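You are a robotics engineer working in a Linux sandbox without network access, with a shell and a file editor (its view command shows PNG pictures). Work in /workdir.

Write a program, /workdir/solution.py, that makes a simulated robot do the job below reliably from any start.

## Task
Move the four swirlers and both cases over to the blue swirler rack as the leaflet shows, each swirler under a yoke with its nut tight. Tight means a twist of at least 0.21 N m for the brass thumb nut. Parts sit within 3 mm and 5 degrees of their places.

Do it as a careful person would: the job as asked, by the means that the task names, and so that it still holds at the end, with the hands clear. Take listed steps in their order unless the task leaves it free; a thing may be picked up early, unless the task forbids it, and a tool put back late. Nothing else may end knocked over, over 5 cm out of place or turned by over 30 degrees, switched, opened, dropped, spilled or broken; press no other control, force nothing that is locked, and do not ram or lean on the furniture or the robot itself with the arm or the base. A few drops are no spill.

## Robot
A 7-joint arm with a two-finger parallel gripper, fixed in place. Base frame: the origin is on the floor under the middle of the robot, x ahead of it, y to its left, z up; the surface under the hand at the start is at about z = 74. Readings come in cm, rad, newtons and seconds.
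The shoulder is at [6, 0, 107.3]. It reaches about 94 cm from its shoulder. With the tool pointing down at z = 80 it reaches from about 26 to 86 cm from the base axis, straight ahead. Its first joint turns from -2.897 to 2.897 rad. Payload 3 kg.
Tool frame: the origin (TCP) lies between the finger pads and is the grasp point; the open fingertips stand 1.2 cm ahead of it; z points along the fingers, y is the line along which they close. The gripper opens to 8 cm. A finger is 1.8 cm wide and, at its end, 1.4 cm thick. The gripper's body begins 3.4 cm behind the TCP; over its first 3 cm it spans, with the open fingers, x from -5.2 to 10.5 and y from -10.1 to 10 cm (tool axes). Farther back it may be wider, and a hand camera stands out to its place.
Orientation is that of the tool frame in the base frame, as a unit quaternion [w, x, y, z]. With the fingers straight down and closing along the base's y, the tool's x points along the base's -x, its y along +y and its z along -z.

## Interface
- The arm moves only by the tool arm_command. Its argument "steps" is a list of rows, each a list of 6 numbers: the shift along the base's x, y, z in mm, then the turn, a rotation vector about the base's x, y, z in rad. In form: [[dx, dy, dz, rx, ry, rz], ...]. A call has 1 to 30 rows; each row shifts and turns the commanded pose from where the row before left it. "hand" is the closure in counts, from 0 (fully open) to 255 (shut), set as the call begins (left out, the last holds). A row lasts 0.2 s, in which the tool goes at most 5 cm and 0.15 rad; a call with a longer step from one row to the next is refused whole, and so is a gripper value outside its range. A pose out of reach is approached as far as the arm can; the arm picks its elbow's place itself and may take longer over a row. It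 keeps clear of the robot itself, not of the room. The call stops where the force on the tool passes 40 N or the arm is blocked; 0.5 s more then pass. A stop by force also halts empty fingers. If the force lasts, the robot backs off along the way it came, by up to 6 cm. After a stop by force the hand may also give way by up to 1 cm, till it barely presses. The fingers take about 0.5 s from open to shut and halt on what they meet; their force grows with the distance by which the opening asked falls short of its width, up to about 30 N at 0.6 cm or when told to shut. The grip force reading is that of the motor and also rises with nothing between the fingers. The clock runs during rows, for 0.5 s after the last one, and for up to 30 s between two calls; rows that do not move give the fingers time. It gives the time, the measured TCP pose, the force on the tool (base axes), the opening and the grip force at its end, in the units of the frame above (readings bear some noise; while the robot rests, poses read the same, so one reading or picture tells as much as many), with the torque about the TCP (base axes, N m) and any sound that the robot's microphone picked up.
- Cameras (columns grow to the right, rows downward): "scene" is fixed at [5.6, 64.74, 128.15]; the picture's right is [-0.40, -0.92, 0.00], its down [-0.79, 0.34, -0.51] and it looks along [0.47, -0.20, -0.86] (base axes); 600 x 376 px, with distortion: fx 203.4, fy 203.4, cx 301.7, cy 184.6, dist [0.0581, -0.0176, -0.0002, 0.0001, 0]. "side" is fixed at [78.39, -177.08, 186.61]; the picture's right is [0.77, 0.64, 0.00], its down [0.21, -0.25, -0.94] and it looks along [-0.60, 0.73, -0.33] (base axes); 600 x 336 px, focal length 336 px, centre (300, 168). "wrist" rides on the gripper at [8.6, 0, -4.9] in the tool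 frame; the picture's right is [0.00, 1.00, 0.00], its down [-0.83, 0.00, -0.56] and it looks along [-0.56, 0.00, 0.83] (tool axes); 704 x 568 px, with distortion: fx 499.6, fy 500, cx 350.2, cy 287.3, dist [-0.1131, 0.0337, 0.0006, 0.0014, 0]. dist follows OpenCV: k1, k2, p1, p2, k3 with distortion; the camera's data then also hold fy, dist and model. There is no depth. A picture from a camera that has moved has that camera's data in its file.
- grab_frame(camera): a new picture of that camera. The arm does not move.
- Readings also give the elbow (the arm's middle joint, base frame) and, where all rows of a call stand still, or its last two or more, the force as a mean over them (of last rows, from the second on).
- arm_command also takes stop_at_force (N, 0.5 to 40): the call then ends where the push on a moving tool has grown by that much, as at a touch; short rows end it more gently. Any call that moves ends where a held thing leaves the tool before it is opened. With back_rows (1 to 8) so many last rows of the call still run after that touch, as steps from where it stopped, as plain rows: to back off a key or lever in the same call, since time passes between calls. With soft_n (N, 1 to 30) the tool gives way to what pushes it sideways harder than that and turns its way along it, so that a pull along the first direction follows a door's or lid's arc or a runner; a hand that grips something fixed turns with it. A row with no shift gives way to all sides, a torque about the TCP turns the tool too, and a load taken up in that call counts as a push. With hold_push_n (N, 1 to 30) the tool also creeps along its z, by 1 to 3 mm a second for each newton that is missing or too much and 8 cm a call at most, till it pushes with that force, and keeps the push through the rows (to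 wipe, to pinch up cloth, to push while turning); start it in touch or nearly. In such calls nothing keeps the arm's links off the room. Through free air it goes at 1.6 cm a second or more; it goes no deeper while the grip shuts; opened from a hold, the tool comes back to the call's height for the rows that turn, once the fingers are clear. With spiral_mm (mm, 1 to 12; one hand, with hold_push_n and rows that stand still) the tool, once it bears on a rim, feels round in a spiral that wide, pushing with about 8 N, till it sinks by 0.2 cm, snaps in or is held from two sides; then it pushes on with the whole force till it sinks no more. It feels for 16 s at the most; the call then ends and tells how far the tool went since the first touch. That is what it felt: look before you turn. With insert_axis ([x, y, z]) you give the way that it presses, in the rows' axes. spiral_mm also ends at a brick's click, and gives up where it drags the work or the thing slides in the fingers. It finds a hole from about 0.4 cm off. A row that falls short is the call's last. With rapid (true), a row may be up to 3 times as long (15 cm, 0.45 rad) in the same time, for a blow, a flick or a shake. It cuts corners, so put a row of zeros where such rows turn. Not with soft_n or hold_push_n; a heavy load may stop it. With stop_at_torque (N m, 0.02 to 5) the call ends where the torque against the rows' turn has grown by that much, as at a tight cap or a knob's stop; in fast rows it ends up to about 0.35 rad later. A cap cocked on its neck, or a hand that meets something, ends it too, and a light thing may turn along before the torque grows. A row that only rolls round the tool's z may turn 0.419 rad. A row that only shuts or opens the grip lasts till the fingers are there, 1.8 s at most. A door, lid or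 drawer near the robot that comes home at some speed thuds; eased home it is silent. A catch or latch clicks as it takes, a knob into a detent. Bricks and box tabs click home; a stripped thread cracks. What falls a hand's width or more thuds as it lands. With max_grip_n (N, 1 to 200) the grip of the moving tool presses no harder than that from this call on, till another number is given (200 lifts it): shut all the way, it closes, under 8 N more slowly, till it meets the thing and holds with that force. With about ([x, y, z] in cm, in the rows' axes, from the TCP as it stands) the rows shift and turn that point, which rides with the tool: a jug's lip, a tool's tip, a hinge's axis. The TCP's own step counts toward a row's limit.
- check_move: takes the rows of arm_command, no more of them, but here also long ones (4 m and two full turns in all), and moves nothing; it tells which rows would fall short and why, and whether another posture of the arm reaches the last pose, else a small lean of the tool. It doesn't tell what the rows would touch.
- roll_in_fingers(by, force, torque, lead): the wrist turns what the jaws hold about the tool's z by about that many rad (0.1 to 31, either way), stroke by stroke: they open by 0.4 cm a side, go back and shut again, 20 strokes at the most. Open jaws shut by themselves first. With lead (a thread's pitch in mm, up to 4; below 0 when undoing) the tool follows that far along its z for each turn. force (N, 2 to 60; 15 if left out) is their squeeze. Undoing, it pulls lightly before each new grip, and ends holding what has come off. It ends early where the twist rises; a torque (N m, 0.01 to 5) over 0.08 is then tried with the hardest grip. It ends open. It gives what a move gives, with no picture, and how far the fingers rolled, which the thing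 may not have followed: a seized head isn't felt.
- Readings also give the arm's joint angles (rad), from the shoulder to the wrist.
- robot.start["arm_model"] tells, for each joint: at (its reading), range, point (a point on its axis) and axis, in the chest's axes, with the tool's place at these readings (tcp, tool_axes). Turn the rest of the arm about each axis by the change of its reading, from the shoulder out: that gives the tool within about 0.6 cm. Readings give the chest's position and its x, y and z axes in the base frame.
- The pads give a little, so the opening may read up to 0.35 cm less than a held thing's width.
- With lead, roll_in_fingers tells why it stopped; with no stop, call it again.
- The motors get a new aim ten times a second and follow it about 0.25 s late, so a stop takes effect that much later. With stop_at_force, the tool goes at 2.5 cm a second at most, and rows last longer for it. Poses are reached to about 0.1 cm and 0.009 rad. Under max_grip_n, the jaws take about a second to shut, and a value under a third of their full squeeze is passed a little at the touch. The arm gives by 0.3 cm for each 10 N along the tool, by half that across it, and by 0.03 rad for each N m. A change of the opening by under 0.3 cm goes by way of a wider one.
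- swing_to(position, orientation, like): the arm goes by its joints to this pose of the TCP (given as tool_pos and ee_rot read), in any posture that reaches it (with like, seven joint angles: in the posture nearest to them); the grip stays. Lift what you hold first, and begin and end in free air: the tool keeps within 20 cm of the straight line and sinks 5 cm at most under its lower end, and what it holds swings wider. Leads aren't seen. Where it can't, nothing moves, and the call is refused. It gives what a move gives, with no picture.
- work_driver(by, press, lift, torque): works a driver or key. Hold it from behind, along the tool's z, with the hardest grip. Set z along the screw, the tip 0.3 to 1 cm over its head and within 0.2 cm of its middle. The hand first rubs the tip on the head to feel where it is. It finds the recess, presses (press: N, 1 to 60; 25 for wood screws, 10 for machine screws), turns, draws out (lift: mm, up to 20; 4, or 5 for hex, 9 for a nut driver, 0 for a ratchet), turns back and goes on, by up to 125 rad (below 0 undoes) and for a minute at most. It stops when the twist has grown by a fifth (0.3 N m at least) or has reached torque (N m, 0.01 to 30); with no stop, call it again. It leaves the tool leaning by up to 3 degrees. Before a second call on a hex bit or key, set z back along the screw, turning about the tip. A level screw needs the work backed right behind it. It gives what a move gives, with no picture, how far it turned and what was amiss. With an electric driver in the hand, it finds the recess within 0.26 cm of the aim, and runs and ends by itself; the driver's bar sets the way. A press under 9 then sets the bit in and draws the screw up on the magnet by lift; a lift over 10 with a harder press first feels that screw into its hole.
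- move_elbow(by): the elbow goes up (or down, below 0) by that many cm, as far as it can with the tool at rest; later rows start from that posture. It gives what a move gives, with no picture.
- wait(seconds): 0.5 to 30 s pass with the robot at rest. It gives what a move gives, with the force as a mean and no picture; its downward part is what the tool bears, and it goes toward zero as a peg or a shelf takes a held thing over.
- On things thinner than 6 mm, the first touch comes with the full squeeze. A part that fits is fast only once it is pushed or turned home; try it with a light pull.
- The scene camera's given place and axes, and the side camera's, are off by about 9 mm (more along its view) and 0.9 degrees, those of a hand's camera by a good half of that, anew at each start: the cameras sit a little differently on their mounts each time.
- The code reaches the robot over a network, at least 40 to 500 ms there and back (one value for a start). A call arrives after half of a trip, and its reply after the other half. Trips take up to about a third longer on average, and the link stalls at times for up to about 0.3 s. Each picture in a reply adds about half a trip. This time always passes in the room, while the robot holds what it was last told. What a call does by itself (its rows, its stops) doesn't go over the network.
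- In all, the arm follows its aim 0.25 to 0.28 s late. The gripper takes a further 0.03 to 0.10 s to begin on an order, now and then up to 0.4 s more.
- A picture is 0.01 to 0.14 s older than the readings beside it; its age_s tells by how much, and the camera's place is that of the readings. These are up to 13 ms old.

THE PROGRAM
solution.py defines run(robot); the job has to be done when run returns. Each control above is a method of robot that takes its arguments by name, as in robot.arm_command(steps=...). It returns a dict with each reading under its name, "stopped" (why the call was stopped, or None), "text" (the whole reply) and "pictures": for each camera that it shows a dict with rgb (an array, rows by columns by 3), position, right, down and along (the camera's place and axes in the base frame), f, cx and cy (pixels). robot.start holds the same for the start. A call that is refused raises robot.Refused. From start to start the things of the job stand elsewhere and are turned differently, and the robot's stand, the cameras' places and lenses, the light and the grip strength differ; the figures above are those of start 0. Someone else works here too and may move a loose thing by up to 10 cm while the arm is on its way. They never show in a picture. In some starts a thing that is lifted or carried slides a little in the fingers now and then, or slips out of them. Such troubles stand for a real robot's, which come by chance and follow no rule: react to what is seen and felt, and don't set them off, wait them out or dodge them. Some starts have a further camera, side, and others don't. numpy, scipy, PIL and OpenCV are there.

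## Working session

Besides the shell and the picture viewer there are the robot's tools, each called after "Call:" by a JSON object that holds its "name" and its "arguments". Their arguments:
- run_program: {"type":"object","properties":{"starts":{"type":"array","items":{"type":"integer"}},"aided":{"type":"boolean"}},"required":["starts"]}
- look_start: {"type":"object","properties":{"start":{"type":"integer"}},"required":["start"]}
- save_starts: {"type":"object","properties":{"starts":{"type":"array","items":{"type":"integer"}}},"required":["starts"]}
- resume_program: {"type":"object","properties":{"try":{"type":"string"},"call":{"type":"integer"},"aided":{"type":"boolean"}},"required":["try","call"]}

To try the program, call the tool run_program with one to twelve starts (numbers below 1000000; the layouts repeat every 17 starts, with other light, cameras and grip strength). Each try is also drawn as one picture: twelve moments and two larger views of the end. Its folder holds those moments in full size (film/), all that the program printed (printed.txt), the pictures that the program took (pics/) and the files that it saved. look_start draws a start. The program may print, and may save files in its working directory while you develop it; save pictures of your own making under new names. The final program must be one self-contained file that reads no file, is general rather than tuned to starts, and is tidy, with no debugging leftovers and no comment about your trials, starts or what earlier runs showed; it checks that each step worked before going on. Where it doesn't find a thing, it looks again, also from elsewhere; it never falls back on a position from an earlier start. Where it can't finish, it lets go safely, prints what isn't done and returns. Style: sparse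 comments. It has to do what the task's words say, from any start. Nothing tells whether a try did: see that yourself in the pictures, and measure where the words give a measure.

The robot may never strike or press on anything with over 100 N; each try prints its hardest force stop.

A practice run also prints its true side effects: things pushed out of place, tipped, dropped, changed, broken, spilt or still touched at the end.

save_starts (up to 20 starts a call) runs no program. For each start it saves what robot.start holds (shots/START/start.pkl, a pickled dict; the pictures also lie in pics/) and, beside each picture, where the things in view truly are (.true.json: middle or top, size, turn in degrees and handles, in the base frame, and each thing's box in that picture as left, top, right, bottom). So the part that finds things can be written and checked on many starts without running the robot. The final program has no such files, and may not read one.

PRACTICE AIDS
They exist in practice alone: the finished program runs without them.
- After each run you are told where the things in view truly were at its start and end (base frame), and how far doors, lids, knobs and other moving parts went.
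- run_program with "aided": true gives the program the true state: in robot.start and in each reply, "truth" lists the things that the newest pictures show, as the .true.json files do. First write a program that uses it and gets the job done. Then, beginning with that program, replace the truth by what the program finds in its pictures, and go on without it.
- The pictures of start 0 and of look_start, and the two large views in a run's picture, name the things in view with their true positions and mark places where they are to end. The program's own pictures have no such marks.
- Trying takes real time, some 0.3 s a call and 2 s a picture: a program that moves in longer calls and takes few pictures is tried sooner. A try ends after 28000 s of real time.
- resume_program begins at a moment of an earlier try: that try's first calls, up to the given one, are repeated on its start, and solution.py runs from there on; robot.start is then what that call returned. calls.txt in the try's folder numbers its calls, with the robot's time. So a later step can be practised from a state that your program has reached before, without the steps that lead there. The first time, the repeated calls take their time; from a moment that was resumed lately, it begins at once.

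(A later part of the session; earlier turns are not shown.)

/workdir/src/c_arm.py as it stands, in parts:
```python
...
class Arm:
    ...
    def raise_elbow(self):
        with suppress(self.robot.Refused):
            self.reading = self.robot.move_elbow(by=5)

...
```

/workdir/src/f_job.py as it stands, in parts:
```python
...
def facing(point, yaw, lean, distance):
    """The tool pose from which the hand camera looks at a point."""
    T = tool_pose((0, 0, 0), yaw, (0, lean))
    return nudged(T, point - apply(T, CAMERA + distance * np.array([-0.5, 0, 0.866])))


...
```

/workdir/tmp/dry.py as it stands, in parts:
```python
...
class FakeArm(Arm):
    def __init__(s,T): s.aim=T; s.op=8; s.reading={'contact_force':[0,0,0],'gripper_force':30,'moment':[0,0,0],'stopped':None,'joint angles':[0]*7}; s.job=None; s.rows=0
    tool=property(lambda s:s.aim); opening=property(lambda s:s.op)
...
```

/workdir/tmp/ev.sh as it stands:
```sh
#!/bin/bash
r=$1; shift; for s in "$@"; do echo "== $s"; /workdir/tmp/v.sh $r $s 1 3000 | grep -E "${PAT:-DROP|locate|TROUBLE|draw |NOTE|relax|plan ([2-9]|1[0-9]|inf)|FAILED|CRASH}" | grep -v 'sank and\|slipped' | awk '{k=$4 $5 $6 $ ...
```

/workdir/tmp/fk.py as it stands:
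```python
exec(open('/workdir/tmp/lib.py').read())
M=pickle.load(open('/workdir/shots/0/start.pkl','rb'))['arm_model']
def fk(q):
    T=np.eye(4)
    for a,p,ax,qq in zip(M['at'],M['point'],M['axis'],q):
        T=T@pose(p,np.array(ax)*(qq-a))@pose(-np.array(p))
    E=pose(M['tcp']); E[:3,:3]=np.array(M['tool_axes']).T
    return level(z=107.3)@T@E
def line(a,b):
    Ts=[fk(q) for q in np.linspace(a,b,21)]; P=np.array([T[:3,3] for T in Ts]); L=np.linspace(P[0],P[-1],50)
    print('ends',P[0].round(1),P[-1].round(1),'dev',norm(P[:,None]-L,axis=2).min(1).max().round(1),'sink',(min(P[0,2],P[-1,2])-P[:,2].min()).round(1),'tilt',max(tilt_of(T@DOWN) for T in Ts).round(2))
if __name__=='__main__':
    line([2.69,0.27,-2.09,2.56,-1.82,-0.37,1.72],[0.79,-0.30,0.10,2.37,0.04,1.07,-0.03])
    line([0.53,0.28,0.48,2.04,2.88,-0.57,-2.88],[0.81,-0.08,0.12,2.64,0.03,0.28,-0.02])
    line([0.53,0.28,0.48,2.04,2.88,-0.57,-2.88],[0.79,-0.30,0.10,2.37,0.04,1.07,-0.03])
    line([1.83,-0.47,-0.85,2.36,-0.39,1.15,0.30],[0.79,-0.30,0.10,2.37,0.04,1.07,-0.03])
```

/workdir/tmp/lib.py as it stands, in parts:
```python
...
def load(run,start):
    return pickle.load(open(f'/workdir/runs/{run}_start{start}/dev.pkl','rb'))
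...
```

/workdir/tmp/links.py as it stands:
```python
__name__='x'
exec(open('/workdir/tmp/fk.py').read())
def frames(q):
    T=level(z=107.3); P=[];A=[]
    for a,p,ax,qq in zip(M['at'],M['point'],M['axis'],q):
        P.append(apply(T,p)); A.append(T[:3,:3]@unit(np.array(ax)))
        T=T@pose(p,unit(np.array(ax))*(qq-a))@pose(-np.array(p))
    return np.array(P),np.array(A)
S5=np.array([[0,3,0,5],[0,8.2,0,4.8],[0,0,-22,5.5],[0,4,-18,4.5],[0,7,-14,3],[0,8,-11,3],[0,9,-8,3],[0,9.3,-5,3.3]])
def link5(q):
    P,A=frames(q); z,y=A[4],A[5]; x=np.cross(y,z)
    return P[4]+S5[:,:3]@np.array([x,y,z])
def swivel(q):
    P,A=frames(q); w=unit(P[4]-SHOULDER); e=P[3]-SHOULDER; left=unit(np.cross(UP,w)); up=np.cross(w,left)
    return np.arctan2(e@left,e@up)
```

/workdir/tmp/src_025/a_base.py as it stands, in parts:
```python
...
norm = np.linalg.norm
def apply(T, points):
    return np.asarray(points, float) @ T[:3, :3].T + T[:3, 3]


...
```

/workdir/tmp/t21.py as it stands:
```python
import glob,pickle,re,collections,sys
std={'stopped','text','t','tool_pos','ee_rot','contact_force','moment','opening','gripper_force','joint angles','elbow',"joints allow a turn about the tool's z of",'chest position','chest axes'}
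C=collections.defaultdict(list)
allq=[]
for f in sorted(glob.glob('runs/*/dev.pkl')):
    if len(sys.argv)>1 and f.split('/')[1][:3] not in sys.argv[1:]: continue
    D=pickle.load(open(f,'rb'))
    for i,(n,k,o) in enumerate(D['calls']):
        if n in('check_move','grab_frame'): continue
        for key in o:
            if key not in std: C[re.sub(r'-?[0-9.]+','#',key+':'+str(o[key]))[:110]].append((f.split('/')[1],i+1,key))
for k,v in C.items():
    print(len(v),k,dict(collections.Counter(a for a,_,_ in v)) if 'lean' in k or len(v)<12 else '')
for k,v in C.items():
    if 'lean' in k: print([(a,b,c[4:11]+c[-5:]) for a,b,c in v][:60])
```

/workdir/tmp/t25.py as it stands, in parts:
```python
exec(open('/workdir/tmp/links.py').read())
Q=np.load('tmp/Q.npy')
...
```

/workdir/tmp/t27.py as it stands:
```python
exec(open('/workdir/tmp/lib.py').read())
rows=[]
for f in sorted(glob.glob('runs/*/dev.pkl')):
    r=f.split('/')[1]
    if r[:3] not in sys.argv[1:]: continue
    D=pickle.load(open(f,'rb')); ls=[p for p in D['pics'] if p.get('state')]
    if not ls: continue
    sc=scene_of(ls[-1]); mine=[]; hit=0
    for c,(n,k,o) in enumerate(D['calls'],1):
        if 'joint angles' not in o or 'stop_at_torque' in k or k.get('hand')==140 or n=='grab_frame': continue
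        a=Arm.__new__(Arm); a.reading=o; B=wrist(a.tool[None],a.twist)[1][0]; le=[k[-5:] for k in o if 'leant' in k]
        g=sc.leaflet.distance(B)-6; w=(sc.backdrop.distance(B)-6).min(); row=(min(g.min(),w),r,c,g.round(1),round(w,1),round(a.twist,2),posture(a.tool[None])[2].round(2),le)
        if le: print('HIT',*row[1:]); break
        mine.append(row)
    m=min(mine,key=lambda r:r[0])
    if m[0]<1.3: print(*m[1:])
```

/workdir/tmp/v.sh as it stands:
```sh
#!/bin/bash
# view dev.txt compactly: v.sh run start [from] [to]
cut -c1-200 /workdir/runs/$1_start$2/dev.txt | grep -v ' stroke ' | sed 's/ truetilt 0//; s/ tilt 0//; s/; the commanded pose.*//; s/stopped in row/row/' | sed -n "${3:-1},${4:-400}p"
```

Call:
{"name": "run_program", "arguments": {"starts": [71,78,75,74,68,86,89,90,96,97,99,100], "aided": true}}

```text
start 71: the program ran to its end; ended at 1071 s after 726 calls; force stops 0; side effects: none; picture: runs/027_start71/film.png
truly, at the start (base frame, cm): small swirler middle [12.0, 64.2, 77.1], turned -50.0 degrees; neck yoke middle [9.6, 56.0, 74.5], turned 33.0 degrees; small swirler middle [18.9, 72.6, 77.1], turned 91.0 degrees; neck yoke middle [19.9, 44.2, 74.5], turned 98.0 degrees; small swirler middle [23.9, 80.7, 77.1], turned 62.0 degrees; neck yoke middle [29.1, 33.7, 74.5], turned 62.0 degrees; small swirler middle [9.1, 74.9, 77.1], turned 9.0 degrees; neck yoke middle [43.0, 22.9, 74.5], turned 43.0 degrees; pin case middle [48.8, 25.9, 75.9], turned -130.0 degrees; target case middle [68.2, 37.4, 75.9], turned -91.0 degrees; brass thumb nut middle [56.6, 18.5, 74.8], turned 68.0 degrees; brass thumb nut middle [52.3, 31.5, 74.8], turned 12.0 degrees; brass thumb nut middle [36.4, 21.3, 74.8], turned -179.0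 degrees
truly, at the end (base frame, cm): small swirler middle [42.5, 42.1, 78.6], turned -97.0 degrees; neck yoke middle [33.0, 51.7, 79.0], turned -45.0 degrees; small swirler middle [37.7, 46.9, 78.6], turned 92.0 degrees; neck yoke middle [37.7, 46.9, 79.0], turned 135.0 degrees; small swirler middle [28.1, 56.5, 78.6], turned 71.0 degrees; neck yoke middle [42.5, 42.1, 79.0], turned 135.0 degrees; small swirler middle [32.9, 51.7, 78.6], turned -13.0 degrees; neck yoke middle [28.1, 56.5, 79.0], turned -45.0 degrees; pin case middle [23.2, 61.5, 77.4], turned -45.0 degrees; target case middle [47.5, 37.1, 77.4], turned -45.0 degrees; brass thumb nut middle [41.4, 50.6, 80.3], turned 99.0 degrees; brass thumb nut middle [36.6, 55.4, 80.3], turned 20.0 degrees; brass thumb nut middle [46.2, 45.8, 80.3], turned -174.0 degrees; brass thumb nut middle [31.8, 60.2, 80.3], turned 70.0 degrees; blue swirler rack middle [35.3, 49.3, 77.4], turned -45.0 degrees; leaflet middle [49.4, 63.3, 91.3], turned -45.0 degrees
All parts are in their places and the nuts are tight.

start 78: the program ran to its end; ended at 1043 s after 696 calls; force stops 0; side effects: none; picture: runs/027_start78/film.png
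truly, at the start (base frame, cm): small swirler middle [12.2, 49.8, 77.1], turned -54.0 degrees; neck yoke middle [6.6, 43.3, 74.5], turned 29.0 degrees; small swirler middle [16.0, 57.2, 77.1], turned 76.0 degrees; neck yoke middle [16.3, 32.4, 74.5], turned 64.0 degrees; small swirler middle [20.1, 65.7, 77.1], turned -166.0 degrees; neck yoke middle [28.1, 22.5, 74.5], turned -157.0 degrees; small swirler middle [6.7, 61.9, 77.1], turned -66.0 degrees; neck yoke middle [41.1, 9.9, 74.5], turned 42.0 degrees; pin case middle [56.1, 6.5, 75.9], turned -40.0 degrees; target case middle [63.1, 12.8, 75.9], turned -100.0 degrees; brass thumb nut middle [47.8, 11.5, 74.8], turned -41.0 degrees; brass thumb nut middle [54.3, 17.7, 74.8], turned -16.0 degrees; brass thumb nut middle [71.5, 32.4, 74.8], turned 71.0 degrees; brass thumb nut middle [64.7, 26.4, 74.8], turned 165.0 degrees; blue swirler rack middle [35.4, 35.1, 77.4], turned -45.0 degrees; leaflet middle [49.4, 49.1, 91.3], turned -45.0 degrees
truly, at the end (base frame, cm): small swirler middle [42.3, 28.1, 78.6], turned -100.0 degrees; neck yoke middle [27.8, 42.4, 79.0], turned -45.0 degrees; small swirler middle [37.5, 32.9, 78.6], turned 32.0 degrees; neck yoke middle [37.5, 32.9, 79.0], turned -45.0 degrees; small swirler middle [27.8, 42.5, 78.6], turned 171.0 degrees; neck yoke middle [42.2, 28.1, 79.0], turned 135.0 degrees; small swirler middle [32.6, 37.7, 78.6], turned -111.0 degrees; neck yoke middle [32.7, 37.7, 79.0], turned 135.0 degrees; pin case middle [22.9, 47.4, 77.4], turned -45.0 degrees; target case middle [47.2, 23.1, 77.4], turned -45.0 degrees; brass thumb nut middle [45.9, 31.8, 80.3], turned -10.0 degrees; brass thumb nut middle [41.1, 36.6, 80.3], turned 61.0 degrees; brass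 thumb nut middle [31.5, 46.2, 80.3], turned -68.0 degrees; brass thumb nut middle [36.3, 41.4, 80.3], turned 83.0 degrees; leaflet middle [49.4, 49.1, 91.3], turned -45.0 degrees; blue swirler rack middle [35.0, 35.3, 77.4], turned -45.0 degrees
All parts are in their places and the nuts are tight.

start 75: the program ran to its end; ended at 1118 s after 667 calls; force stops 0; side effects: none; picture: runs/027_start75/film.png
truly, at the start (base frame, cm): small swirler middle [33.2, 82.0, 77.1], turned 0.0 degrees; neck yoke middle [14.1, 64.0, 74.5], turned -149.0 degrees; small swirler middle [33.5, 68.9, 77.1], turned -158.0 degrees; neck yoke middle [30.9, 46.4, 74.5], turned 46.0 degrees; small swirler middle [22.3, 53.3, 77.1], turned 46.0 degrees; neck yoke middle [42.8, 35.6, 74.5], turned 67.0 degrees; small swirler middle [22.4, 67.0, 77.1], turned -29.0 degrees; neck yoke middle [51.7, 26.4, 74.5], turned 136.0 degrees; pin case middle [83.0, 25.7, 75.9], turned 131.0 degrees; target case middle [65.6, 25.0, 75.9], turned -148.0 degrees; brass thumb nut middle [56.3, 20.6, 74.8], turned 111.0 degrees; brass thumb nut middle [76.0, 29.8, 74.8], turned 164.0 degrees; brass thumb nut middle [72.6, 21.3, 74.8], turned -95.0 degrees; blue swirler rack middle [49.5, 49.2, 77.4], turned -45.0 degrees
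truly, at the end (base frame, cm): small swirler middle [42.2, 56.5, 78.6], turned -23.0 degrees; neck yoke middle [42.2, 56.5, 79.0], turned 135.0 degrees; small swirler middle [47.0, 51.7, 78.6], turned -180.0 degrees; neck yoke middle [51.9, 46.9, 79.0], turned 135.0 degrees; small swirler middle [56.6, 42.1, 78.6], turned 1.0 degrees; neck yoke middle [56.7, 42.0, 79.0], turned 135.0 degrees; small swirler middle [51.8, 46.9, 78.6], turned -51.0 degrees; neck yoke middle [47.0, 51.7, 79.0], turned 135.0 degrees; pin case middle [37.3, 61.5, 77.4], turned 136.0 degrees; target case middle [61.6, 37.2, 77.4], turned 135.0 degrees; brass thumb nut middle [45.9, 60.2, 80.3], turned -128.0 degrees; brass thumb nut middle [60.3, 45.8, 80.3], turned 121.0 degrees; brass thumb nut middle [50.7, 55.4, 80.3], turned -164.0 degrees; brass thumb nut middle [55.5, 50.6, 80.3], turned -86.0 degrees; blue swirler rack middle [49.5, 49.3, 77.4], turned -45.0 degrees
All parts are in their places and the nuts are tight.

start 74: the program ran to its end; ended at 963 s after 653 calls; force stops 0; side effects: none; picture: runs/027_start74/film.png
truly, at the start (base frame, cm): small swirler middle [27.9, 41.0, 77.1], turned 63.0 degrees; neck yoke middle [9.0, 53.9, 74.5], turned -91.0 degrees; small swirler middle [17.3, 60.0, 77.1], turned 149.0 degrees; neck yoke middle [23.2, 34.4, 74.5], turned -137.0 degrees; small swirler middle [25.4, 63.1, 77.1], turned -5.0 degrees; neck yoke middle [37.6, 31.4, 74.5], turned 44.0 degrees; small swirler middle [27.1, 82.0, 77.1], turned 115.0 degrees; neck yoke middle [50.7, 11.5, 74.5], turned 52.0 degrees; pin case middle [62.3, 16.2, 75.9], turned -45.0 degrees; target case middle [81.7, 29.8, 75.9], turned 40.0 degrees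; brass thumb nut middle [57.0, 20.3, 74.8], turned 21.0 degrees; brass thumb nut middle [66.5, 12.0, 74.8], turned -113.0 degrees; brass thumb nut middle [67.1, 24.8, 74.8], turned -122.0 degrees; brass thumb nut middle [40.2, 20.0, 74.8], turned -169.0 degrees
truly, at the end (base frame, cm): small swirler middle [49.5, 35.0, 78.6], turned 41.0 degrees; neck yoke middle [39.9, 44.6, 79.0], turned -45.0 degrees; small swirler middle [44.7, 39.8, 78.6], turned 104.0 degrees; neck yoke middle [49.5, 35.0, 79.0], turned 135.0 degrees; small swirler middle [39.9, 44.6, 78.6], turned -28.0 degrees; neck yoke middle [35.1, 49.4, 79.0], turned 135.0 degrees; small swirler middle [35.1, 49.4, 78.6], turned 92.0 degrees; neck yoke middle [44.7, 39.9, 79.0], turned 135.0 degrees; pin case middle [30.2, 54.3, 77.4], turned -45.0 degrees; target case middle [54.5, 29.9, 77.4], turned 135.0 degrees; brass thumb nut middle [48.4, 43.5, 80.3], turned 76.0 degrees; brass thumb nut middle [43.6, 48.3, 80.3], turned -33.0 degrees; brass thumb nut middle [38.8, 53.1, 80.3], turned -114.0 degrees; brass thumb nut middle [53.2, 38.7, 80.3], turned 176.0 degrees; blue swirler rack middle [42.3, 42.2, 77.4], turned -45.0 degrees; leaflet middle [56.5, 56.2, 91.3], turned -45.0 degrees
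All parts are in their places and the nuts are tight.

start 68: the program ran to its end; ended at 1051 s after 674 calls; force stops 0; side effects: none; picture: runs/027_start68/film.png
truly, at the start (base frame, cm): small swirler middle [15.0, 66.4, 77.1], turned -44.0 degrees; neck yoke middle [2.0, 63.6, 74.5], turned 23.0 degrees; small swirler middle [-2.4, 55.1, 77.1], turned -164.0 degrees; neck yoke middle [24.7, 32.9, 74.5], turned 45.0 degrees; small swirler middle [24.3, 74.1, 77.1], turned 8.0 degrees; neck yoke middle [33.2, 24.0, 74.5], turned 143.0 degrees; small swirler middle [8.7, 53.0, 77.1], turned 69.0 degrees; neck yoke middle [39.5, 18.0, 74.5], turned 120.0 degrees; pin case middle [56.4, 11.8, 75.9], turned -146.0 degrees; target case middle [62.3, 27.6, 75.9], turned -54.0 degrees; brass thumb nut middle [47.2, 15.6, 74.8], turned -101.0 degrees; brass thumb nut middle [55.2, 22.1, 74.8], turned -78.0 degrees; brass thumb nut middle [45.5, 9.7, 74.8], turned 103.0 degrees; blue swirler rack middle [35.4, 42.1, 77.4], turned -45.0 degrees; leaflet middle [49.4, 56.2, 91.3], turned -45.0 degrees
truly, at the end (base frame, cm): small swirler middle [32.9, 44.6, 78.6], turned -67.0 degrees; neck yoke middle [32.9, 44.6, 79.0], turned -45.0 degrees; small swirler middle [37.7, 39.8, 78.6], turned 151.0 degrees; neck yoke middle [28.1, 49.4, 79.0], turned -45.0 degrees; small swirler middle [28.1, 49.4, 78.6], turned -37.0 degrees; neck yoke middle [42.5, 35.1, 79.0], turned 135.0 degrees; small swirler middle [42.5, 35.1, 78.6], turned 25.0 degrees; neck yoke middle [37.7, 39.9, 79.0], turned 135.0 degrees; pin case middle [23.2, 54.4, 77.4], turned -45.0 degrees; target case middle [47.4, 30.1, 77.4], turned 136.0 degrees; brass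 thumb nut middle [31.7, 53.1, 80.3], turned 16.0 degrees; brass thumb nut middle [41.3, 43.5, 80.3], turned -93.0 degrees; brass thumb nut middle [36.5, 48.3, 80.3], turned -70.0 degrees; brass thumb nut middle [46.2, 38.7, 80.3], turned 109.0 degrees; blue swirler rack middle [35.3, 42.2, 77.4], turned -45.0 degrees; leaflet middle [49.4, 56.2, 91.3], turned -45.0 degrees
All parts are in their places and the nuts are tight.

start 86: the program ran to its end; ended at 1105 s after 662 calls; force stops 0; side effects: none; picture: runs/027_start86/film.png
truly, at the start (base frame, cm): small swirler middle [48.4, 42.7, 77.1], turned 78.0 degrees; neck yoke middle [39.6, 32.1, 74.5], turned 155.0 degrees; small swirler middle [59.8, 36.4, 77.1], turned -132.0 degrees; neck yoke middle [43.1, 16.9, 74.5], turned 9.0 degrees; small swirler middle [71.1, 41.9, 77.1], turned -163.0 degrees; neck yoke middle [43.6, 1.9, 74.5], turned 10.0 degrees; small swirler middle [39.1, 47.0, 77.1], turned -66.0 degrees; neck yoke middle [45.8, -23.8, 74.5], turned -32.0 degrees; pin case middle [69.7, -18.6, 75.9], turned 44.0 degrees; target case middle [67.2, -29.4, 75.9], turned 136.0 degrees; brass thumb nut middle [35.8, 5.4, 74.8], turned -110.0 degrees; brass thumb nut middle [57.7, -17.1, 74.8], turned 151.0 degrees; brass thumb nut middle [39.8, -9.2, 74.8], turned -82.0 degrees; brass thumb nut middle [36.2, -20.3, 74.8], turned -136.0 degrees; blue swirler rack middle [54.8, 9.8, 77.4], turned -90.0 degrees; leaflet middle [74.7, 9.8, 91.3], turned -90.0 degrees
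truly, at the end (base frame, cm): small swirler middle [54.8, 6.7, 78.6], turned 32.0 degrees; neck yoke middle [54.8, 6.6, 79.0], turned 90.0 degrees; small swirler middle [54.8, 13.4, 78.6], turned -132.0 degrees; neck yoke middle [54.8, 13.5, 79.0], turned -90.0 degrees; small swirler middle [54.7, 20.3, 78.6], turned 175.0 degrees; neck yoke middle [54.7, 20.2, 79.0], turned 90.0 degrees; small swirler middle [54.8, -0.1, 78.6], turned -110.0 degrees; neck yoke middle [54.8, -0.1, 79.0], turned -90.0 degrees; pin case middle [54.6, 27.2, 77.4], turned 91.0 degrees; target case middle [54.8, -7.1, 77.4], turned 90.0 degrees; brass thumb nut middle [60.0, -0.1, 80.3], turned -124.0 degrees; brass thumb nut middle [59.9, 20.3, 80.3], turned 179.0 degrees; brass thumb nut middle [60.0, 6.7, 80.3], turned -73.0 degrees; brass thumb nut middle [60.0, 13.5, 80.3], turned -107.0 degrees; leaflet middle [74.7, 9.8, 91.3], turned -90.0 degrees; blue swirler rack middle [54.8, 10.1, 77.4], turned -90.0 degrees
All parts are in their places and the nuts are tight.

start 89: the program ran to its end; ended at 1052 s after 696 calls; force stops 0; side effects: none; picture: runs/027_start89/film.png
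truly, at the start (base frame, cm): small swirler middle [27.8, 86.0, 77.1], turned 95.0 degrees; neck yoke middle [13.4, 52.3, 74.5], turned 23.0 degrees; small swirler middle [2.6, 60.2, 77.1], turned -19.0 degrees; neck yoke middle [25.4, 42.8, 74.5], turned 52.0 degrees; small swirler middle [30.8, 73.6, 77.1], turned 69.0 degrees; neck yoke middle [35.4, 31.1, 74.5], turned 44.0 degrees; small swirler middle [18.6, 65.5, 77.1], turned 86.0 degrees; neck yoke middle [47.4, 22.1, 74.5], turned 39.0 degrees; pin case middle [67.3, 38.2, 75.9], turned 145.0 degrees; target case middle [75.2, 31.2, 75.9], turned -51.0 degrees; brass thumb nut middle [40.7, 20.8, 74.8], turned 127.0 degrees; brass thumb nut middle [53.2, 9.8, 74.8], turned 118.0 degrees; brass thumb nut middle [61.8, 30.0, 74.8], turned -159.0 degrees; brass thumb nut middle [56.4, 15.1, 74.8], turned 19.0 degrees; blue swirler rack middle [38.9, 45.7, 77.4], turned -45.0 degrees; leaflet middle [52.9, 59.7, 91.3], turned -45.0 degrees
truly, at the end (base frame, cm): small swirler middle [31.5, 53.1, 78.6], turned 32.0 degrees; neck yoke middle [41.2, 43.5, 79.0], turned -45.0 degrees; small swirler middle [46.0, 38.7, 78.6], turned -62.0 degrees; neck yoke middle [36.4, 48.2, 79.0], turned 135.0 degrees; small swirler middle [36.4, 48.2, 78.6], turned 136.0 degrees; neck yoke middle [31.6, 53.1, 79.0], turned -45.0 degrees; small swirler middle [41.2, 43.5, 78.6], turned 66.0 degrees; neck yoke middle [46.0, 38.7, 79.0], turned 135.0 degrees; pin case middle [26.5, 58.0, 77.4], turned 135.0 degrees; target case middle [50.9, 33.7, 77.4], turned -44.0 degrees; brass thumb nut middle [49.7, 42.3, 80.3], turned 134.0 degrees; brass thumb nut middle [44.8, 47.1, 80.3], turned 150.0 degrees; brass thumb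 nut middle [35.2, 56.7, 80.3], turned -150.0 degrees; brass thumb nut middle [40.0, 51.9, 80.3], turned 54.0 degrees; blue swirler rack middle [38.8, 45.8, 77.4], turned -45.0 degrees; leaflet middle [52.9, 59.7, 91.3], turned -45.0 degrees
All parts are in their places and the nuts are tight.

start 90: the program ran to its end; ended at 975 s after 641 calls; force stops 0; side effects: none; picture: runs/027_start90/film.png
truly, at the start (base frame, cm): small swirler middle [19.5, 78.2, 77.1], turned -107.0 degrees; neck yoke middle [0.1, 58.0, 74.5], turned -164.0 degrees; small swirler middle [5.1, 70.4, 77.1], turned -14.0 degrees; neck yoke middle [21.1, 39.1, 74.5], turned 52.0 degrees; small swirler middle [9.9, 63.8, 77.1], turned -115.0 degrees; neck yoke middle [28.6, 27.2, 74.5], turned 88.0 degrees; small swirler middle [15.2, 69.4, 77.1], turned -139.0 degrees; neck yoke middle [37.8, 16.7, 74.5], turned -132.0 degrees; pin case middle [51.0, 19.7, 75.9], turned -41.0 degrees; target case middle [54.3, 29.8, 75.9], turned -56.0 degrees; brass thumb nut middle [69.6, 26.5, 74.8], turned -55.0 degrees; brass thumb nut middle [58.5, 17.7, 74.8], turned -126.0 degrees; brass thumb nut middle [65.7, 41.1, 74.8], turned -108.0 degrees; brass thumb nut middle [39.6, 22.3, 74.8], turned 131.0 degrees; blue swirler rack middle [31.8, 45.7, 77.4], turned -45.0 degrees; leaflet middle [45.9, 59.7, 91.3], turned -45.0 degrees
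truly, at the end (base frame, cm): small swirler middle [24.3, 53.0, 78.6], turned -151.0 degrees; neck yoke middle [29.1, 48.2, 79.0], turned 136.0 degrees; small swirler middle [29.1, 48.2, 78.6], turned -35.0 degrees; neck yoke middle [24.3, 53.0, 79.0], turned -44.0 degrees; small swirler middle [38.8, 38.7, 78.6], turned -160.0 degrees; neck yoke middle [38.9, 38.6, 79.0], turned 135.0 degrees; small swirler middle [34.0, 43.5, 78.6], turned -137.0 degrees; neck yoke middle [33.9, 43.5, 79.0], turned -45.0 degrees; pin case middle [19.3, 58.0, 77.4], turned -45.0 degrees; target case middle [43.9, 33.7, 77.4], turned -45.0 degrees; brass thumb nut middle [32.8, 51.9, 80.3], turned -24.0 degrees; brass thumb nut middle [37.6, 47.1, 80.3], turned -72.0 degrees; brass thumb nut middle [28.0, 56.7, 80.3], turned 120.0 degrees; brass thumb nut middle [42.5, 42.3, 80.3], turned 138.0 degrees; blue swirler rack middle [31.6, 45.8, 77.4], turned -45.0 degrees; leaflet middle [45.9, 59.7, 91.3], turned -45.0 degrees
All parts are in their places and the nuts are tight.

start 96: the program ran to its end; ended at 1073 s after 706 calls; force stops 0; side effects: none; picture: runs/027_start96/film.png
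truly, at the start (base frame, cm): small swirler middle [4.7, 57.2, 77.1], turned -147.0 degrees; neck yoke middle [-6.7, 58.8, 74.5], turned 40.0 degrees; small swirler middle [-5.8, 71.0, 77.1], turned -95.0 degrees; neck yoke middle [12.4, 45.0, 74.5], turned -163.0 degrees; small swirler middle [9.9, 79.7, 77.1], turned 126.0 degrees; neck yoke middle [23.2, 35.5, 74.5], turned 44.0 degrees; small swirler middle [6.6, 66.2, 77.1], turned 28.0 degrees; neck yoke middle [35.2, 26.5, 74.5], turned 41.0 degrees; pin case middle [49.4, 21.6, 75.9], turned 93.0 degrees; target case middle [58.5, 34.4, 75.9], turned -47.0 degrees; brass thumb nut middle [34.3, 16.1, 74.8], turned 103.0 degrees; brass thumb nut middle [42.9, 29.7, 74.8], turned -145.0 degrees; brass thumb nut middle [63.2, 50.3, 74.8], turned 61.0 degrees; brass thumb nut middle [45.2, 15.5, 74.8], turned -35.0 degrees; blue swirler rack middle [28.3, 49.2, 77.4], turned -45.0 degrees; leaflet middle [42.3, 63.3, 91.3], turned -45.0 degrees
truly, at the end (base frame, cm): small swirler middle [35.4, 42.2, 78.6], turned 171.0 degrees; neck yoke middle [25.9, 51.7, 79.0], turned -45.0 degrees; small swirler middle [25.9, 51.8, 78.6], turned -117.0 degrees; neck yoke middle [30.7, 47.0, 79.0], turned 135.0 degrees; small swirler middle [21.1, 56.6, 78.6], turned 103.0 degrees; neck yoke middle [21.2, 56.6, 79.0], turned -45.0 degrees; small swirler middle [30.6, 47.0, 78.6], turned 7.0 degrees; neck yoke middle [35.5, 42.2, 79.0], turned -45.0 degrees; pin case middle [16.1, 61.6, 77.4], turned 134.0 degrees; target case middle [40.4, 37.1, 77.4], turned -46.0 degrees; brass thumb nut middle [39.1, 45.8, 80.3], turned 111.0 degrees; brass thumb nut middle [29.6, 55.4, 80.3], turned -92.0 degrees; brass thumb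 nut middle [24.8, 60.3, 80.3], turned 83.0 degrees; brass thumb nut middle [34.4, 50.6, 80.3], turned -26.0 degrees; blue swirler rack middle [28.3, 49.4, 77.4], turned -45.0 degrees; leaflet middle [42.3, 63.3, 91.3], turned -45.0 degrees
All parts are in their places and the nuts are tight.

start 97: the program ran to its end; ended at 1039 s after 684 calls; force stops 0; side effects: none; picture: runs/027_start97/film.png
truly, at the start (base frame, cm): neck yoke middle [7.5, 53.0, 74.5], turned -123.0 degrees; small swirler middle [17.9, 79.8, 77.1], turned 103.0 degrees; neck yoke middle [22.2, 39.3, 74.5], turned 41.0 degrees; small swirler middle [20.9, 68.5, 77.1], turned -51.0 degrees; neck yoke middle [30.3, 25.1, 74.5], turned 37.0 degrees; small swirler middle [1.6, 66.1, 77.1], turned -136.0 degrees; neck yoke middle [43.0, 15.8, 74.5], turned 43.0 degrees; pin case middle [54.8, 14.0, 75.9], turned -137.0 degrees; target case middle [65.5, 23.7, 75.9], turned 13.0 degrees; brass thumb nut middle [53.2, 23.2, 74.8], turned -44.0 degrees; brass thumb nut middle [35.7, 15.3, 74.8], turned 60.0 degrees; brass thumb nut middle [72.4, 29.4, 74.8], turned 117.0 degrees; brass thumb nut middle [62.4, 16.5, 74.8], turned -128.0 degrees; leaflet middle [49.4, 56.2, 91.3], turned -45.0 degrees; blue swirler rack middle [35.4, 42.1, 77.4], turned -45.0 degrees
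truly, at the end (base frame, cm): small swirler middle [28.0, 49.5, 78.6], turned 62.0 degrees; neck yoke middle [32.8, 44.7, 79.0], turned 135.0 degrees; small swirler middle [32.8, 44.7, 78.6], turned 82.0 degrees; neck yoke middle [28.0, 49.4, 79.0], turned -45.0 degrees; small swirler middle [37.7, 39.9, 78.6], turned -50.0 degrees; neck yoke middle [42.4, 35.1, 79.0], turned -45.0 degrees; small swirler middle [42.4, 35.1, 78.6], turned 179.0 degrees; neck yoke middle [37.7, 39.9, 79.0], turned 135.0 degrees; pin case middle [23.1, 54.3, 77.4], turned -45.0 degrees; target case middle [47.4, 30.1, 77.4], turned -45.0 degrees; brass thumb nut middle [41.3, 43.5, 80.3], turned -29.0 degrees; brass thumb nut middle [46.1, 38.7, 80.3], turned 68.0 degrees; brass thumb nut middle [31.7, 53.1, 80.3], turned 145.0 degrees; brass thumb nut middle [36.5, 48.3, 80.3], turned -119.0 degrees; blue swirler rack middle [35.2, 42.3, 77.4], turned -45.0 degrees; leaflet middle [49.4, 56.2, 91.3], turned -45.0 degrees
All parts are in their places and the nuts are tight.

start 99: the program ran to its end; ended at 1232 s after 709 calls; force stops 0; side effects: none; picture: runs/027_start99/film.png
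truly, at the start (base frame, cm): small swirler middle [33.5, 50.5, 77.1], turned 5.0 degrees; neck yoke middle [32.2, 37.2, 74.5], turned 145.0 degrees; small swirler middle [52.8, 38.9, 77.1], turned 110.0 degrees; neck yoke middle [34.7, 16.8, 74.5], turned 130.0 degrees; small swirler middle [64.9, 39.5, 77.1], turned -73.0 degrees; neck yoke middle [35.1, 3.0, 74.5], turned -169.0 degrees; small swirler middle [66.0, 49.6, 77.1], turned -124.0 degrees; neck yoke middle [38.4, -14.3, 74.5], turned -10.0 degrees; pin case middle [44.9, -25.6, 75.9], turned -80.0 degrees; target case middle [66.8, -15.8, 75.9], turned 90.0 degrees; brass thumb nut middle [57.4, -17.0, 74.8], turned 96.0 degrees; brass thumb nut middle [66.6, -22.0, 74.8], turned 159.0 degrees; brass thumb nut middle [30.6, -20.0, 74.8], turned 111.0 degrees; brass thumb nut middle [35.4, -29.2, 74.8], turned -136.0 degrees; blue swirler rack middle [49.8, 9.8, 77.4], turned -90.0 degrees; leaflet middle [69.7, 9.8, 91.3], turned -90.0 degrees
truly, at the end (base frame, cm): small swirler middle [49.8, -0.2, 78.6], turned -66.0 degrees; neck yoke middle [49.8, 20.2, 79.0], turned 90.0 degrees; small swirler middle [49.8, 6.6, 78.6], turned 88.0 degrees; neck yoke middle [49.8, 6.7, 79.0], turned 90.0 degrees; small swirler middle [49.8, 13.4, 78.6], turned -70.0 degrees; neck yoke middle [49.7, -0.1, 79.0], turned -90.0 degrees; small swirler middle [49.7, 20.2, 78.6], turned -147.0 degrees; neck yoke middle [49.8, 13.5, 79.0], turned 90.0 degrees; pin case middle [49.7, 27.2, 77.4], turned -90.0 degrees; target case middle [49.8, -7.2, 77.4], turned 90.0 degrees; brass thumb nut middle [54.9, 13.4, 80.3], turned 82.0 degrees; brass thumb nut middle [54.9, 20.2, 80.3], turned 99.0 degrees; brass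 thumb nut middle [54.9, -0.2, 80.3], turned 141.0 degrees; brass thumb nut middle [54.9, 6.6, 80.3], turned -128.0 degrees; leaflet middle [69.7, 9.8, 91.3], turned -90.0 degrees; blue swirler rack middle [49.7, 10.0, 77.4], turned -90.0 degrees
All parts are in their places and the nuts are tight.

start 100: the program ran to its end; ended at 1136 s after 693 calls; force stops 0; side effects: none; picture: runs/027_start100/film.png
truly, at the start (base frame, cm): small swirler middle [71.8, 41.6, 77.1], turned 77.0 degrees; neck yoke middle [34.0, 35.0, 74.5], turned 14.0 degrees; small swirler middle [43.1, 39.2, 77.1], turned 14.0 degrees; neck yoke middle [34.9, 19.6, 74.5], turned -35.0 degrees; small swirler middle [50.9, 35.9, 77.1], turned 92.0 degrees; neck yoke middle [36.5, -0.1, 74.5], turned -1.0 degrees; small swirler middle [55.1, 43.0, 77.1], turned -20.0 degrees; neck yoke middle [34.7, -18.4, 74.5], turned -8.0 degrees; pin case middle [44.0, -26.7, 75.9], turned -88.0 degrees; target case middle [56.9, -22.0, 75.9], turned -107.0 degrees; brass thumb nut middle [72.7, -23.8, 74.8], turned -71.0 degrees; brass thumb nut middle [42.4, -16.6, 74.8], turned 157.0 degrees; brass thumb nut middle [57.8, -14.8, 74.8], turned -111.0 degrees; brass thumb nut middle [31.2, 3.4, 74.8], turned -7.0 degrees; blue swirler rack middle [49.8, 9.8, 77.4], turned -90.0 degrees; steel thumb nut middle [44.3, 76.5, 74.8], turned -90.0 degrees
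truly, at the end (base frame, cm): small swirler middle [49.8, 20.2, 78.6], turned 76.0 degrees; neck yoke middle [49.8, 20.2, 79.0], turned -90.0 degrees; small swirler middle [49.7, -0.2, 78.6], turned -34.0 degrees; neck yoke middle [49.8, 13.4, 79.0], turned -90.0 degrees; small swirler middle [49.8, 6.6, 78.6], turned 69.0 degrees; neck yoke middle [49.7, -0.3, 79.0], turned -90.0 degrees; small swirler middle [49.8, 13.4, 78.6], turned -42.0 degrees; neck yoke middle [49.8, 6.7, 79.0], turned 90.0 degrees; pin case middle [49.8, 27.3, 77.4], turned -90.0 degrees; target case middle [49.7, -7.1, 77.4], turned 90.0 degrees; brass thumb nut middle [55.0, 20.2, 80.3], turned -41.0 degrees; brass thumb nut middle [55.0, 6.6, 80.3], turned -172.0 degrees; brass thumb nut middle [55.0, 13.4, 80.3], turned -108.0 degrees; brass thumb nut middle [55.0, -0.2, 80.3], turned -22.0 degrees; leaflet middle [69.9, 8.5, 91.3], turned -90.0 degrees; blue swirler rack middle [49.8, 10.0, 77.4], turned -90.0 degrees
All parts are in their places and the nuts are tight.
```

```bash
cd /workdir; cp -r src tmp/src_027; export OMP_NUM_THREADS=1 OPENBLAS_NUM_THREADS=1; python3 tmp/t21.py 027 | cut -c1-400; sed -i 's/-6;/-LINK;/; s/(B)-6)/(B)-LINK)/; s/m\[0\]<1.3/m[0]<2/' tmp/t27.py; python3 tmp/t27.py 027; PAT="DROP|locate|TROUBLE|draw |NOTE|relax|elbow|plan ([3-9]|1[0-9]|inf)|FAILED|CRASH" N=14 tmp/ev.sh 027 100 71 78 75 74 68 86 89 90 96 97 99 | cut -c1-100
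```

```text
542 mean force:[#, #, #] 
178 stopped in row #:the force on the tool changed by as much as was asked; the commanded pose now lies on the row 
21 the tool went since the first touch:[#, #, #] 
96 stopped in row #:the torque grew by the amount asked; the commanded pose is now the measured one 
17 stopped in row #:it sank and bears again, or is held from two sides; the commanded pose is now the measured on 
139 out of reach, approached as far as the arm can:row # 
7 stopped in row #:the held thing left the tool; the commanded pose is now the measured one {'027_start71': 2, '027_start89': 2, '027_start96': 1, '027_start99': 2}
027_start100 527 [ 3.8  3.3  4.7  3.9  1.3 -0.   3.2] 5.9 -0.15 [0.05] []
027_start68 523 [ 7.3  9.1 12.   6.1  3.6  1.3  7.5] 6.6 -0.35 [-0.43] []
027_start71 567 [ 2.   1.5  2.4  2.6  0.5 -0.4  1.2] 3.8 -0.16 [-0.04] []
027_start75 499 [ 1.4  3.1  6.1 10.4  9.3  8.7  7.2] 6.1 0.17 [0.09] []
027_start78 522 [2.  1.5 3.3 3.9 1.9 0.5 2.4] 6.5 -0.1 [0.17] []
027_start86 639 [3.7 4.3 5.5 6.2 3.3 1.7 4.6] 6.4 -0.16 [-0.04] []
027_start90 498 [0.7 1.2 3.2 5.8 4.2 3.7 3.3] 5.7 0.04 [-0.07] []
027_start96 529 [2.9 2.4 3.6 4.2 1.8 0.8 2.8] 4.3 -0.11 [-0.01] []
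027_start97 542 [8.4 8.5 9.  8.  4.4 1.5 7.7] 6.9 -0.09 [0.] []
027_start99 549 [5.1 5.2 6.  5.9 2.7 0.7 4.9] 7.4 -0.14 [-0.] []
== 100
33s c29 p11 relax [0.7 -0.0 -1.2 2.2 -0.1 0.9 -0.39]
49s c32 p11 relaxed [0.2 -0.3 0.0 2.3 0.0 1.0 0.00] None
844s c508 p70 elbow 1.9 0.9 0.0 -0.14
846s c510 p70 elbow 1.9 1.0 0.0 -0.14
850s c513 p70 elbow 1.9 1.0 0.0 -0.14
852s c516 p71 elbow 1.0 0.0 0.0 -0.14
862s c526 p72 elbow 1.0 0.0 0.0 -0.15
880s c533 p72 elbow 1.8 0.8 0.0 -0.14
1046s c629 p76 TROUBLE the pin case is not where it was
1053s c635 p78 relax [0.6 -0.3 -1.3 2.5 -0.4 0.7 -1.08]
1059s c638 p78 relaxed [0.2 -0.3 0.0 2.3 -0.0 1.0 0.00] None
1062s c641 p79 locate 3 0.8 | pin case [30.3 -10.3 1.88]
== 71
59s c41 p14 NOTE row 22: the held thing left the tool
68s c50 p17 locate 3 0.8 | swirler [-1.5 -0.0 5.02] tilt 64 truetilt 64
172s c126 p35 NOTE row 13: the held thing left the tool
182s c135 p38 locate 3 0.8 | swirler [-24.8 5.5 3.08]
803s c537 p81 elbow 2 0.1 -0.0 -0.34
806s c541 p82 elbow 1.7 0.9 -0.0 -0.15
813s c548 p82 elbow 1.3 0.4 -0.0 -0.16
820s c556 p83 elbow 0.4 -0.5 -0.0 -0.16
821s c557 p83 elbow 0.4 -0.5 -0.0 -0.17
828s c566 p84 elbow 0.4 -0.4 -0.0 -0.16
839s c573 p84 elbow 1.3 0.3 -0.0 -0.16
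846s c580 p84 elbow 2 1.2 -0.0 -0.17
846s c581 p84 elbow 2 1.2 -0.0 -0.17
== 78
729s c491 p69 plan inf None None | nut [27.9 23.7 0.80]
729s c492 p69 draw 0.0 [72.9 0.4 77.0 -0.1 0.0 -0.40] [-0.0 -4.0 0.00]
761s c495 p69 elbow 2 -0.2 0.0 -0.39
762s c496 p69 elbow 2 0.4 0.0 -0.29
765s c500 p70 elbow 2 1.6 0.1 -0.09
772s c507 p70 elbow 1.5 1.1 0.1 -0.09
778s c515 p71 elbow 1.2 0.5 0.1 -0.09
793s c528 p72 elbow 2 1.2 0.1 -0.09
== 75
825s c490 p69 plan inf None None | nut [28.0 17.7 0.80]
825s c491 p69 draw 1.6 [83.3 0.4 76.6 2.2 -0.0 0.30] [1.5 -3.7 0.00]
853s c503 p72 draw 0.5 [83.2 0.4 77.0 2.3 -0.0 0.40] [-0.7 -1.8 0.00]
== 74
242s c179 p46 plan 6.0 [44.5 0.7 75.8 -1.5 0.1 -0.00] 1.2 | yoke [4.2 -10.9 0.50]
242s c180 p46 draw 0.0 [43.3 0.8 76.2 0.2 -0.0 -0.00] [-2.8 -2.8 0.00]
== 68
730s c494 p69 plan inf None None | nut [28.8 25.8 0.80]
730s c495 p69 draw 1.5 [78.6 0.4 76.7 3.0 -0.0 0.70] [-1.5 -3.7 0.00]
790s c514 p73 TROUBLE the nut is not where it was
826s c534 p77 relax [0.6 0.6 0.5 1.9 2.1 -0.2 -2.37]
833s c538 p77 relaxed [0.8 -0.3 0.1 2.3 0.0 1.0 -0.04] None
== 86
293s c186 p47 plan 6.0 [37.3 0.1 75.8 -1.5 0.0 -0.30] 2 | yoke [7.8 -11.1 0.50]
293s c187 p47 draw 0.0 [37.0 0.2 76.2 0.0 -0.0 -0.00] [-4.0 0.0 0.00]
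1065s c636 p86 elbow 2 0.5 -0.0 -0.28
1067s c637 p86 elbow 2 0.9 -0.0 -0.24
== 89
256s c172 p44 NOTE row 8: the held thing left the tool
265s c181 p47 locate 3 0.7 | yoke [-7.4 -11.5 0.50]
965s c634 p86 plan 3.8 [72.2 0.5 77.5 1.9 0.0 -0.50] 7 | pin case [25.5 14.7 1.88]
965s c635 p86 draw 0.1 [67.8 0.5 78.9 -1.1 -0.0 -0.00] [2.8 -2.8 0.00]
1010s c658 p92 NOTE row 30: the held thing left the tool
1019s c667 p95 locate 3 0.8 | pin case [-8.4 -11.3 1.88]
== 90
== 96
724s c491 p69 plan inf None None | nut [24.0 25.4 0.80]
724s c492 p69 draw 0.3 [75.8 0.6 76.6 -0.1 0.0 -0.40] [0.7 -1.8 0.00]
771s c508 p72 draw 0.0 [75.2 0.6 76.6 -0.2 0.0 -0.30] [-1.5 -3.7 0.00]
794s c513 p73 elbow 2.0 1.2 -0.0 -0.11
801s c521 p74 elbow 1.4 0.7 -0.0 -0.11
802s c522 p74 elbow 1.4 0.7 -0.0 -0.11
999s c646 p83 NOTE row 8: the held thing left the tool
1007s c655 p86 locate 3 0.8 | pin case [34.9 -4.8 1.88]
== 97
269s c183 p46 plan 4.6 [45.1 1.2 75.7 1.0 0.0 0.60] 2 | yoke [-7.2 -11.3 0.50]
269s c184 p46 draw 0.0 [41.1 1.2 76.2 0.0 -0.0 -0.00] [-2.8 -2.8 0.00]
477s c320 p62 TROUBLE the nut is not where it was
486s c329 p65 locate 3 0.8 | nut [25.0 -9.8 0.80]
804s c531 p79 elbow 2 1.4 0.0 -0.10
805s c532 p79 elbow 2 1.4 0.0 -0.10
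813s c541 p80 elbow 2 1.5 0.0 -0.09
== 99
68s c41 p14 NOTE row 12: the held thing left the tool
79s c50 p17 locate 3 0.8 | swirler [-32.3 -9.9 3.09]
166s c104 p30 NOTE row 23: the held thing left the tool
931s c538 p83 elbow 2 1.4 -0.0 -0.32
937s c542 p84 elbow 2 0.7 -0.0 -0.14
948s c552 p85 elbow 2 0.6 -0.0 -0.14
1177s c672 p94 elbow 2 1.6 -0.3 -0.46
1181s c675 p95 elbow 1.5 0.9 -0.3 -0.42
1183s c676 p95 elbow 1.5 0.9 -0.3 -0.42
1193s c685 p96 elbow 1.5 0.9 -0.3 -0.42
```

```bash
cd /workdir && cat > tmp/t31.py <<'E'
exec(open('/workdir/tmp/links.py').read())
D=load('027',100); last=None
for i,p in enumerate(D['pics']):
    for t in p['truth']:
        if t['name']=='leaflet' and (last is None or norm(np.subtract(t['centre'],last))>0.05): last=t['centre']; print(i,p['call'],last,t['yaw'])
print(apply(D['pics'][-1]['state']['leaflet'],(0,14.85,0)))
for c in list(range(504,510))+[515,516,517,518,523,524,527,529,530,535]:
    n,k,o=D['calls'][c-1]
    if 'joint angles' in o: print(c,n,o['tool_pos'],o['contact_force'],o['joint angles'],swivel(o['joint angles']).round(2))
for s in (71,78,96,97,99,100):
    D=load('027',s); print(s,[(round(swivel(o['joint angles']),2).item(),'x'*('out of reach' in o['text'])) for n,k,o in D['calls'] if n=='move_elbow'][:9])
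print([o['text'] for n,k,o in D['calls'] if n=='move_elbow'][1])
E
python3 tmp/t31.py
```

```text
0 2 [69.9, 8.5, 91.3] -90.0
[67.386  8.532 91.201]
504 arm_command [71.03, -28.59, 85.73] [0.6, 0.5, -0.7] [-0.351, 0.648, -0.054, 1.866, 0.183, 0.229, -0.016] 0.03
505 arm_command [71.79, -26.32, 83.26] [-0.3, 0.7, 0.2] [-0.305, 0.696, -0.065, 1.859, 0.183, 0.185, 0.023] 0.04
506 arm_command [72.6, -23.73, 80.75] [0.4, -0.6, -0.2] [-0.25, 0.75, -0.079, 1.847, 0.185, 0.147, 0.066] 0.06
509 move_elbow [72.64, -23.76, 80.77] [-0.2, 0.1, 0.5] [-0.25, 0.75, -0.079, 1.845, 0.185, 0.147, 0.066] 0.06
515 arm_command [72.68, -23.76, 77.92] [0.2, -0.3, 0.0] [-0.26, 0.817, -0.065, 1.813, 0.188, 0.112, 0.063] 0.05
517 move_elbow [72.69, -23.76, 77.95] [-0.7, 1.2, 0.1] [-0.26, 0.817, -0.066, 1.815, 0.188, 0.11, 0.063] 0.05
518 move_elbow [72.69, -23.75, 77.94] [0.0, -0.5, 0.0] [-0.26, 0.817, -0.066, 1.815, 0.188, 0.11, 0.063] 0.05
523 arm_command [72.79, -23.76, 75.99] [1.0, -0.5, 0.4] [-0.267, 0.866, -0.058, 1.787, 0.188, 0.089, 0.061] 0.05
524 arm_command [72.78, -23.77, 75.97] [1.0, -0.3, -0.3] [-0.267, 0.866, -0.058, 1.787, 0.188, 0.089, 0.061] 0.05
527 move_elbow [72.79, -23.77, 75.97] [0.3, 0.2, -0.1] [-0.267, 0.866, -0.058, 1.787, 0.188, 0.089, 0.061] 0.05
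529 move_elbow [72.79, -23.77, 75.97] [0.5, 0.3, -0.5] [-0.267, 0.866, -0.058, 1.787, 0.188, 0.089, 0.061] 0.05
530 move_elbow [72.79, -23.77, 75.97] [0.3, 0.0, -1.3] [-0.267, 0.866, -0.058, 1.787, 0.188, 0.089, 0.061] 0.05
535 move_elbow [72.78, -23.76, 77.61] [0.4, -0.1, 0.1] [-0.26, 0.826, -0.065, 1.808, 0.188, 0.108, 0.063] 0.05
71 [(0.21, 'x'), (0.21, 'x'), (0.21, 'x'), (0.21, 'x'), (0.21, 'x'), (0.21, 'x'), (0.21, 'x'), (0.21, 'x'), (0.21, 'x')]
78 [(0.21, 'x'), (0.08, 'x'), (0.09, 'x'), (0.09, 'x'), (0.09, 'x'), (0.09, 'x'), (0.09, 'x'), (0.09, 'x'), (0.1, 'x')]
96 [(0.09, 'x'), (0.09, 'x'), (0.09, 'x'), (0.09, 'x'), (0.09, 'x'), (0.09, 'x'), (0.08, 'x'), (0.08, 'x'), (0.08, 'x')]
97 [(0.14, 'x'), (0.14, 'x'), (0.14, 'x'), (0.14, 'x'), (0.14, 'x'), (0.14, 'x'), (0.14, 'x'), (0.14, 'x'), (0.14, 'x')]
99 [(0.13, 'x'), (0.13, 'x'), (0.13, 'x'), (0.13, 'x'), (0.13, 'x'), (0.13, 'x'), (0.13, 'x'), (0.13, 'x'), (0.13, 'x')]
100 [(0.06, 'x'), (0.06, 'x'), (0.06, 'x'), (0.06, 'x'), (0.06, 'x'), (0.06, 'x'), (0.05, 'x'), (0.05, 'x'), (0.05, 'x')]
t: 846.5
tool_pos: [72.64, -23.76, 80.77]
ee_rot: [0.2, 0.262, 0.944, -0.019]
contact_force: [-0.5, -0.1, 0.0]
moment: [0.0, 0.01, -0.01]
opening: 4.09
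gripper_force: 0.0
joint angles: [-0.25, 0.75, -0.079, 1.845, 0.185, 0.147, 0.068]
elbow: [32.6, -7.38, 124.97]
out of reach, approached as far as the arm can: row 1
chest position: [0.01, 0.0, 107.29]
chest axes: [[1.0, 0.0, 0.0], [0.0, 1.0, 0.0], [0.0, 0.0, 1.0]]
```

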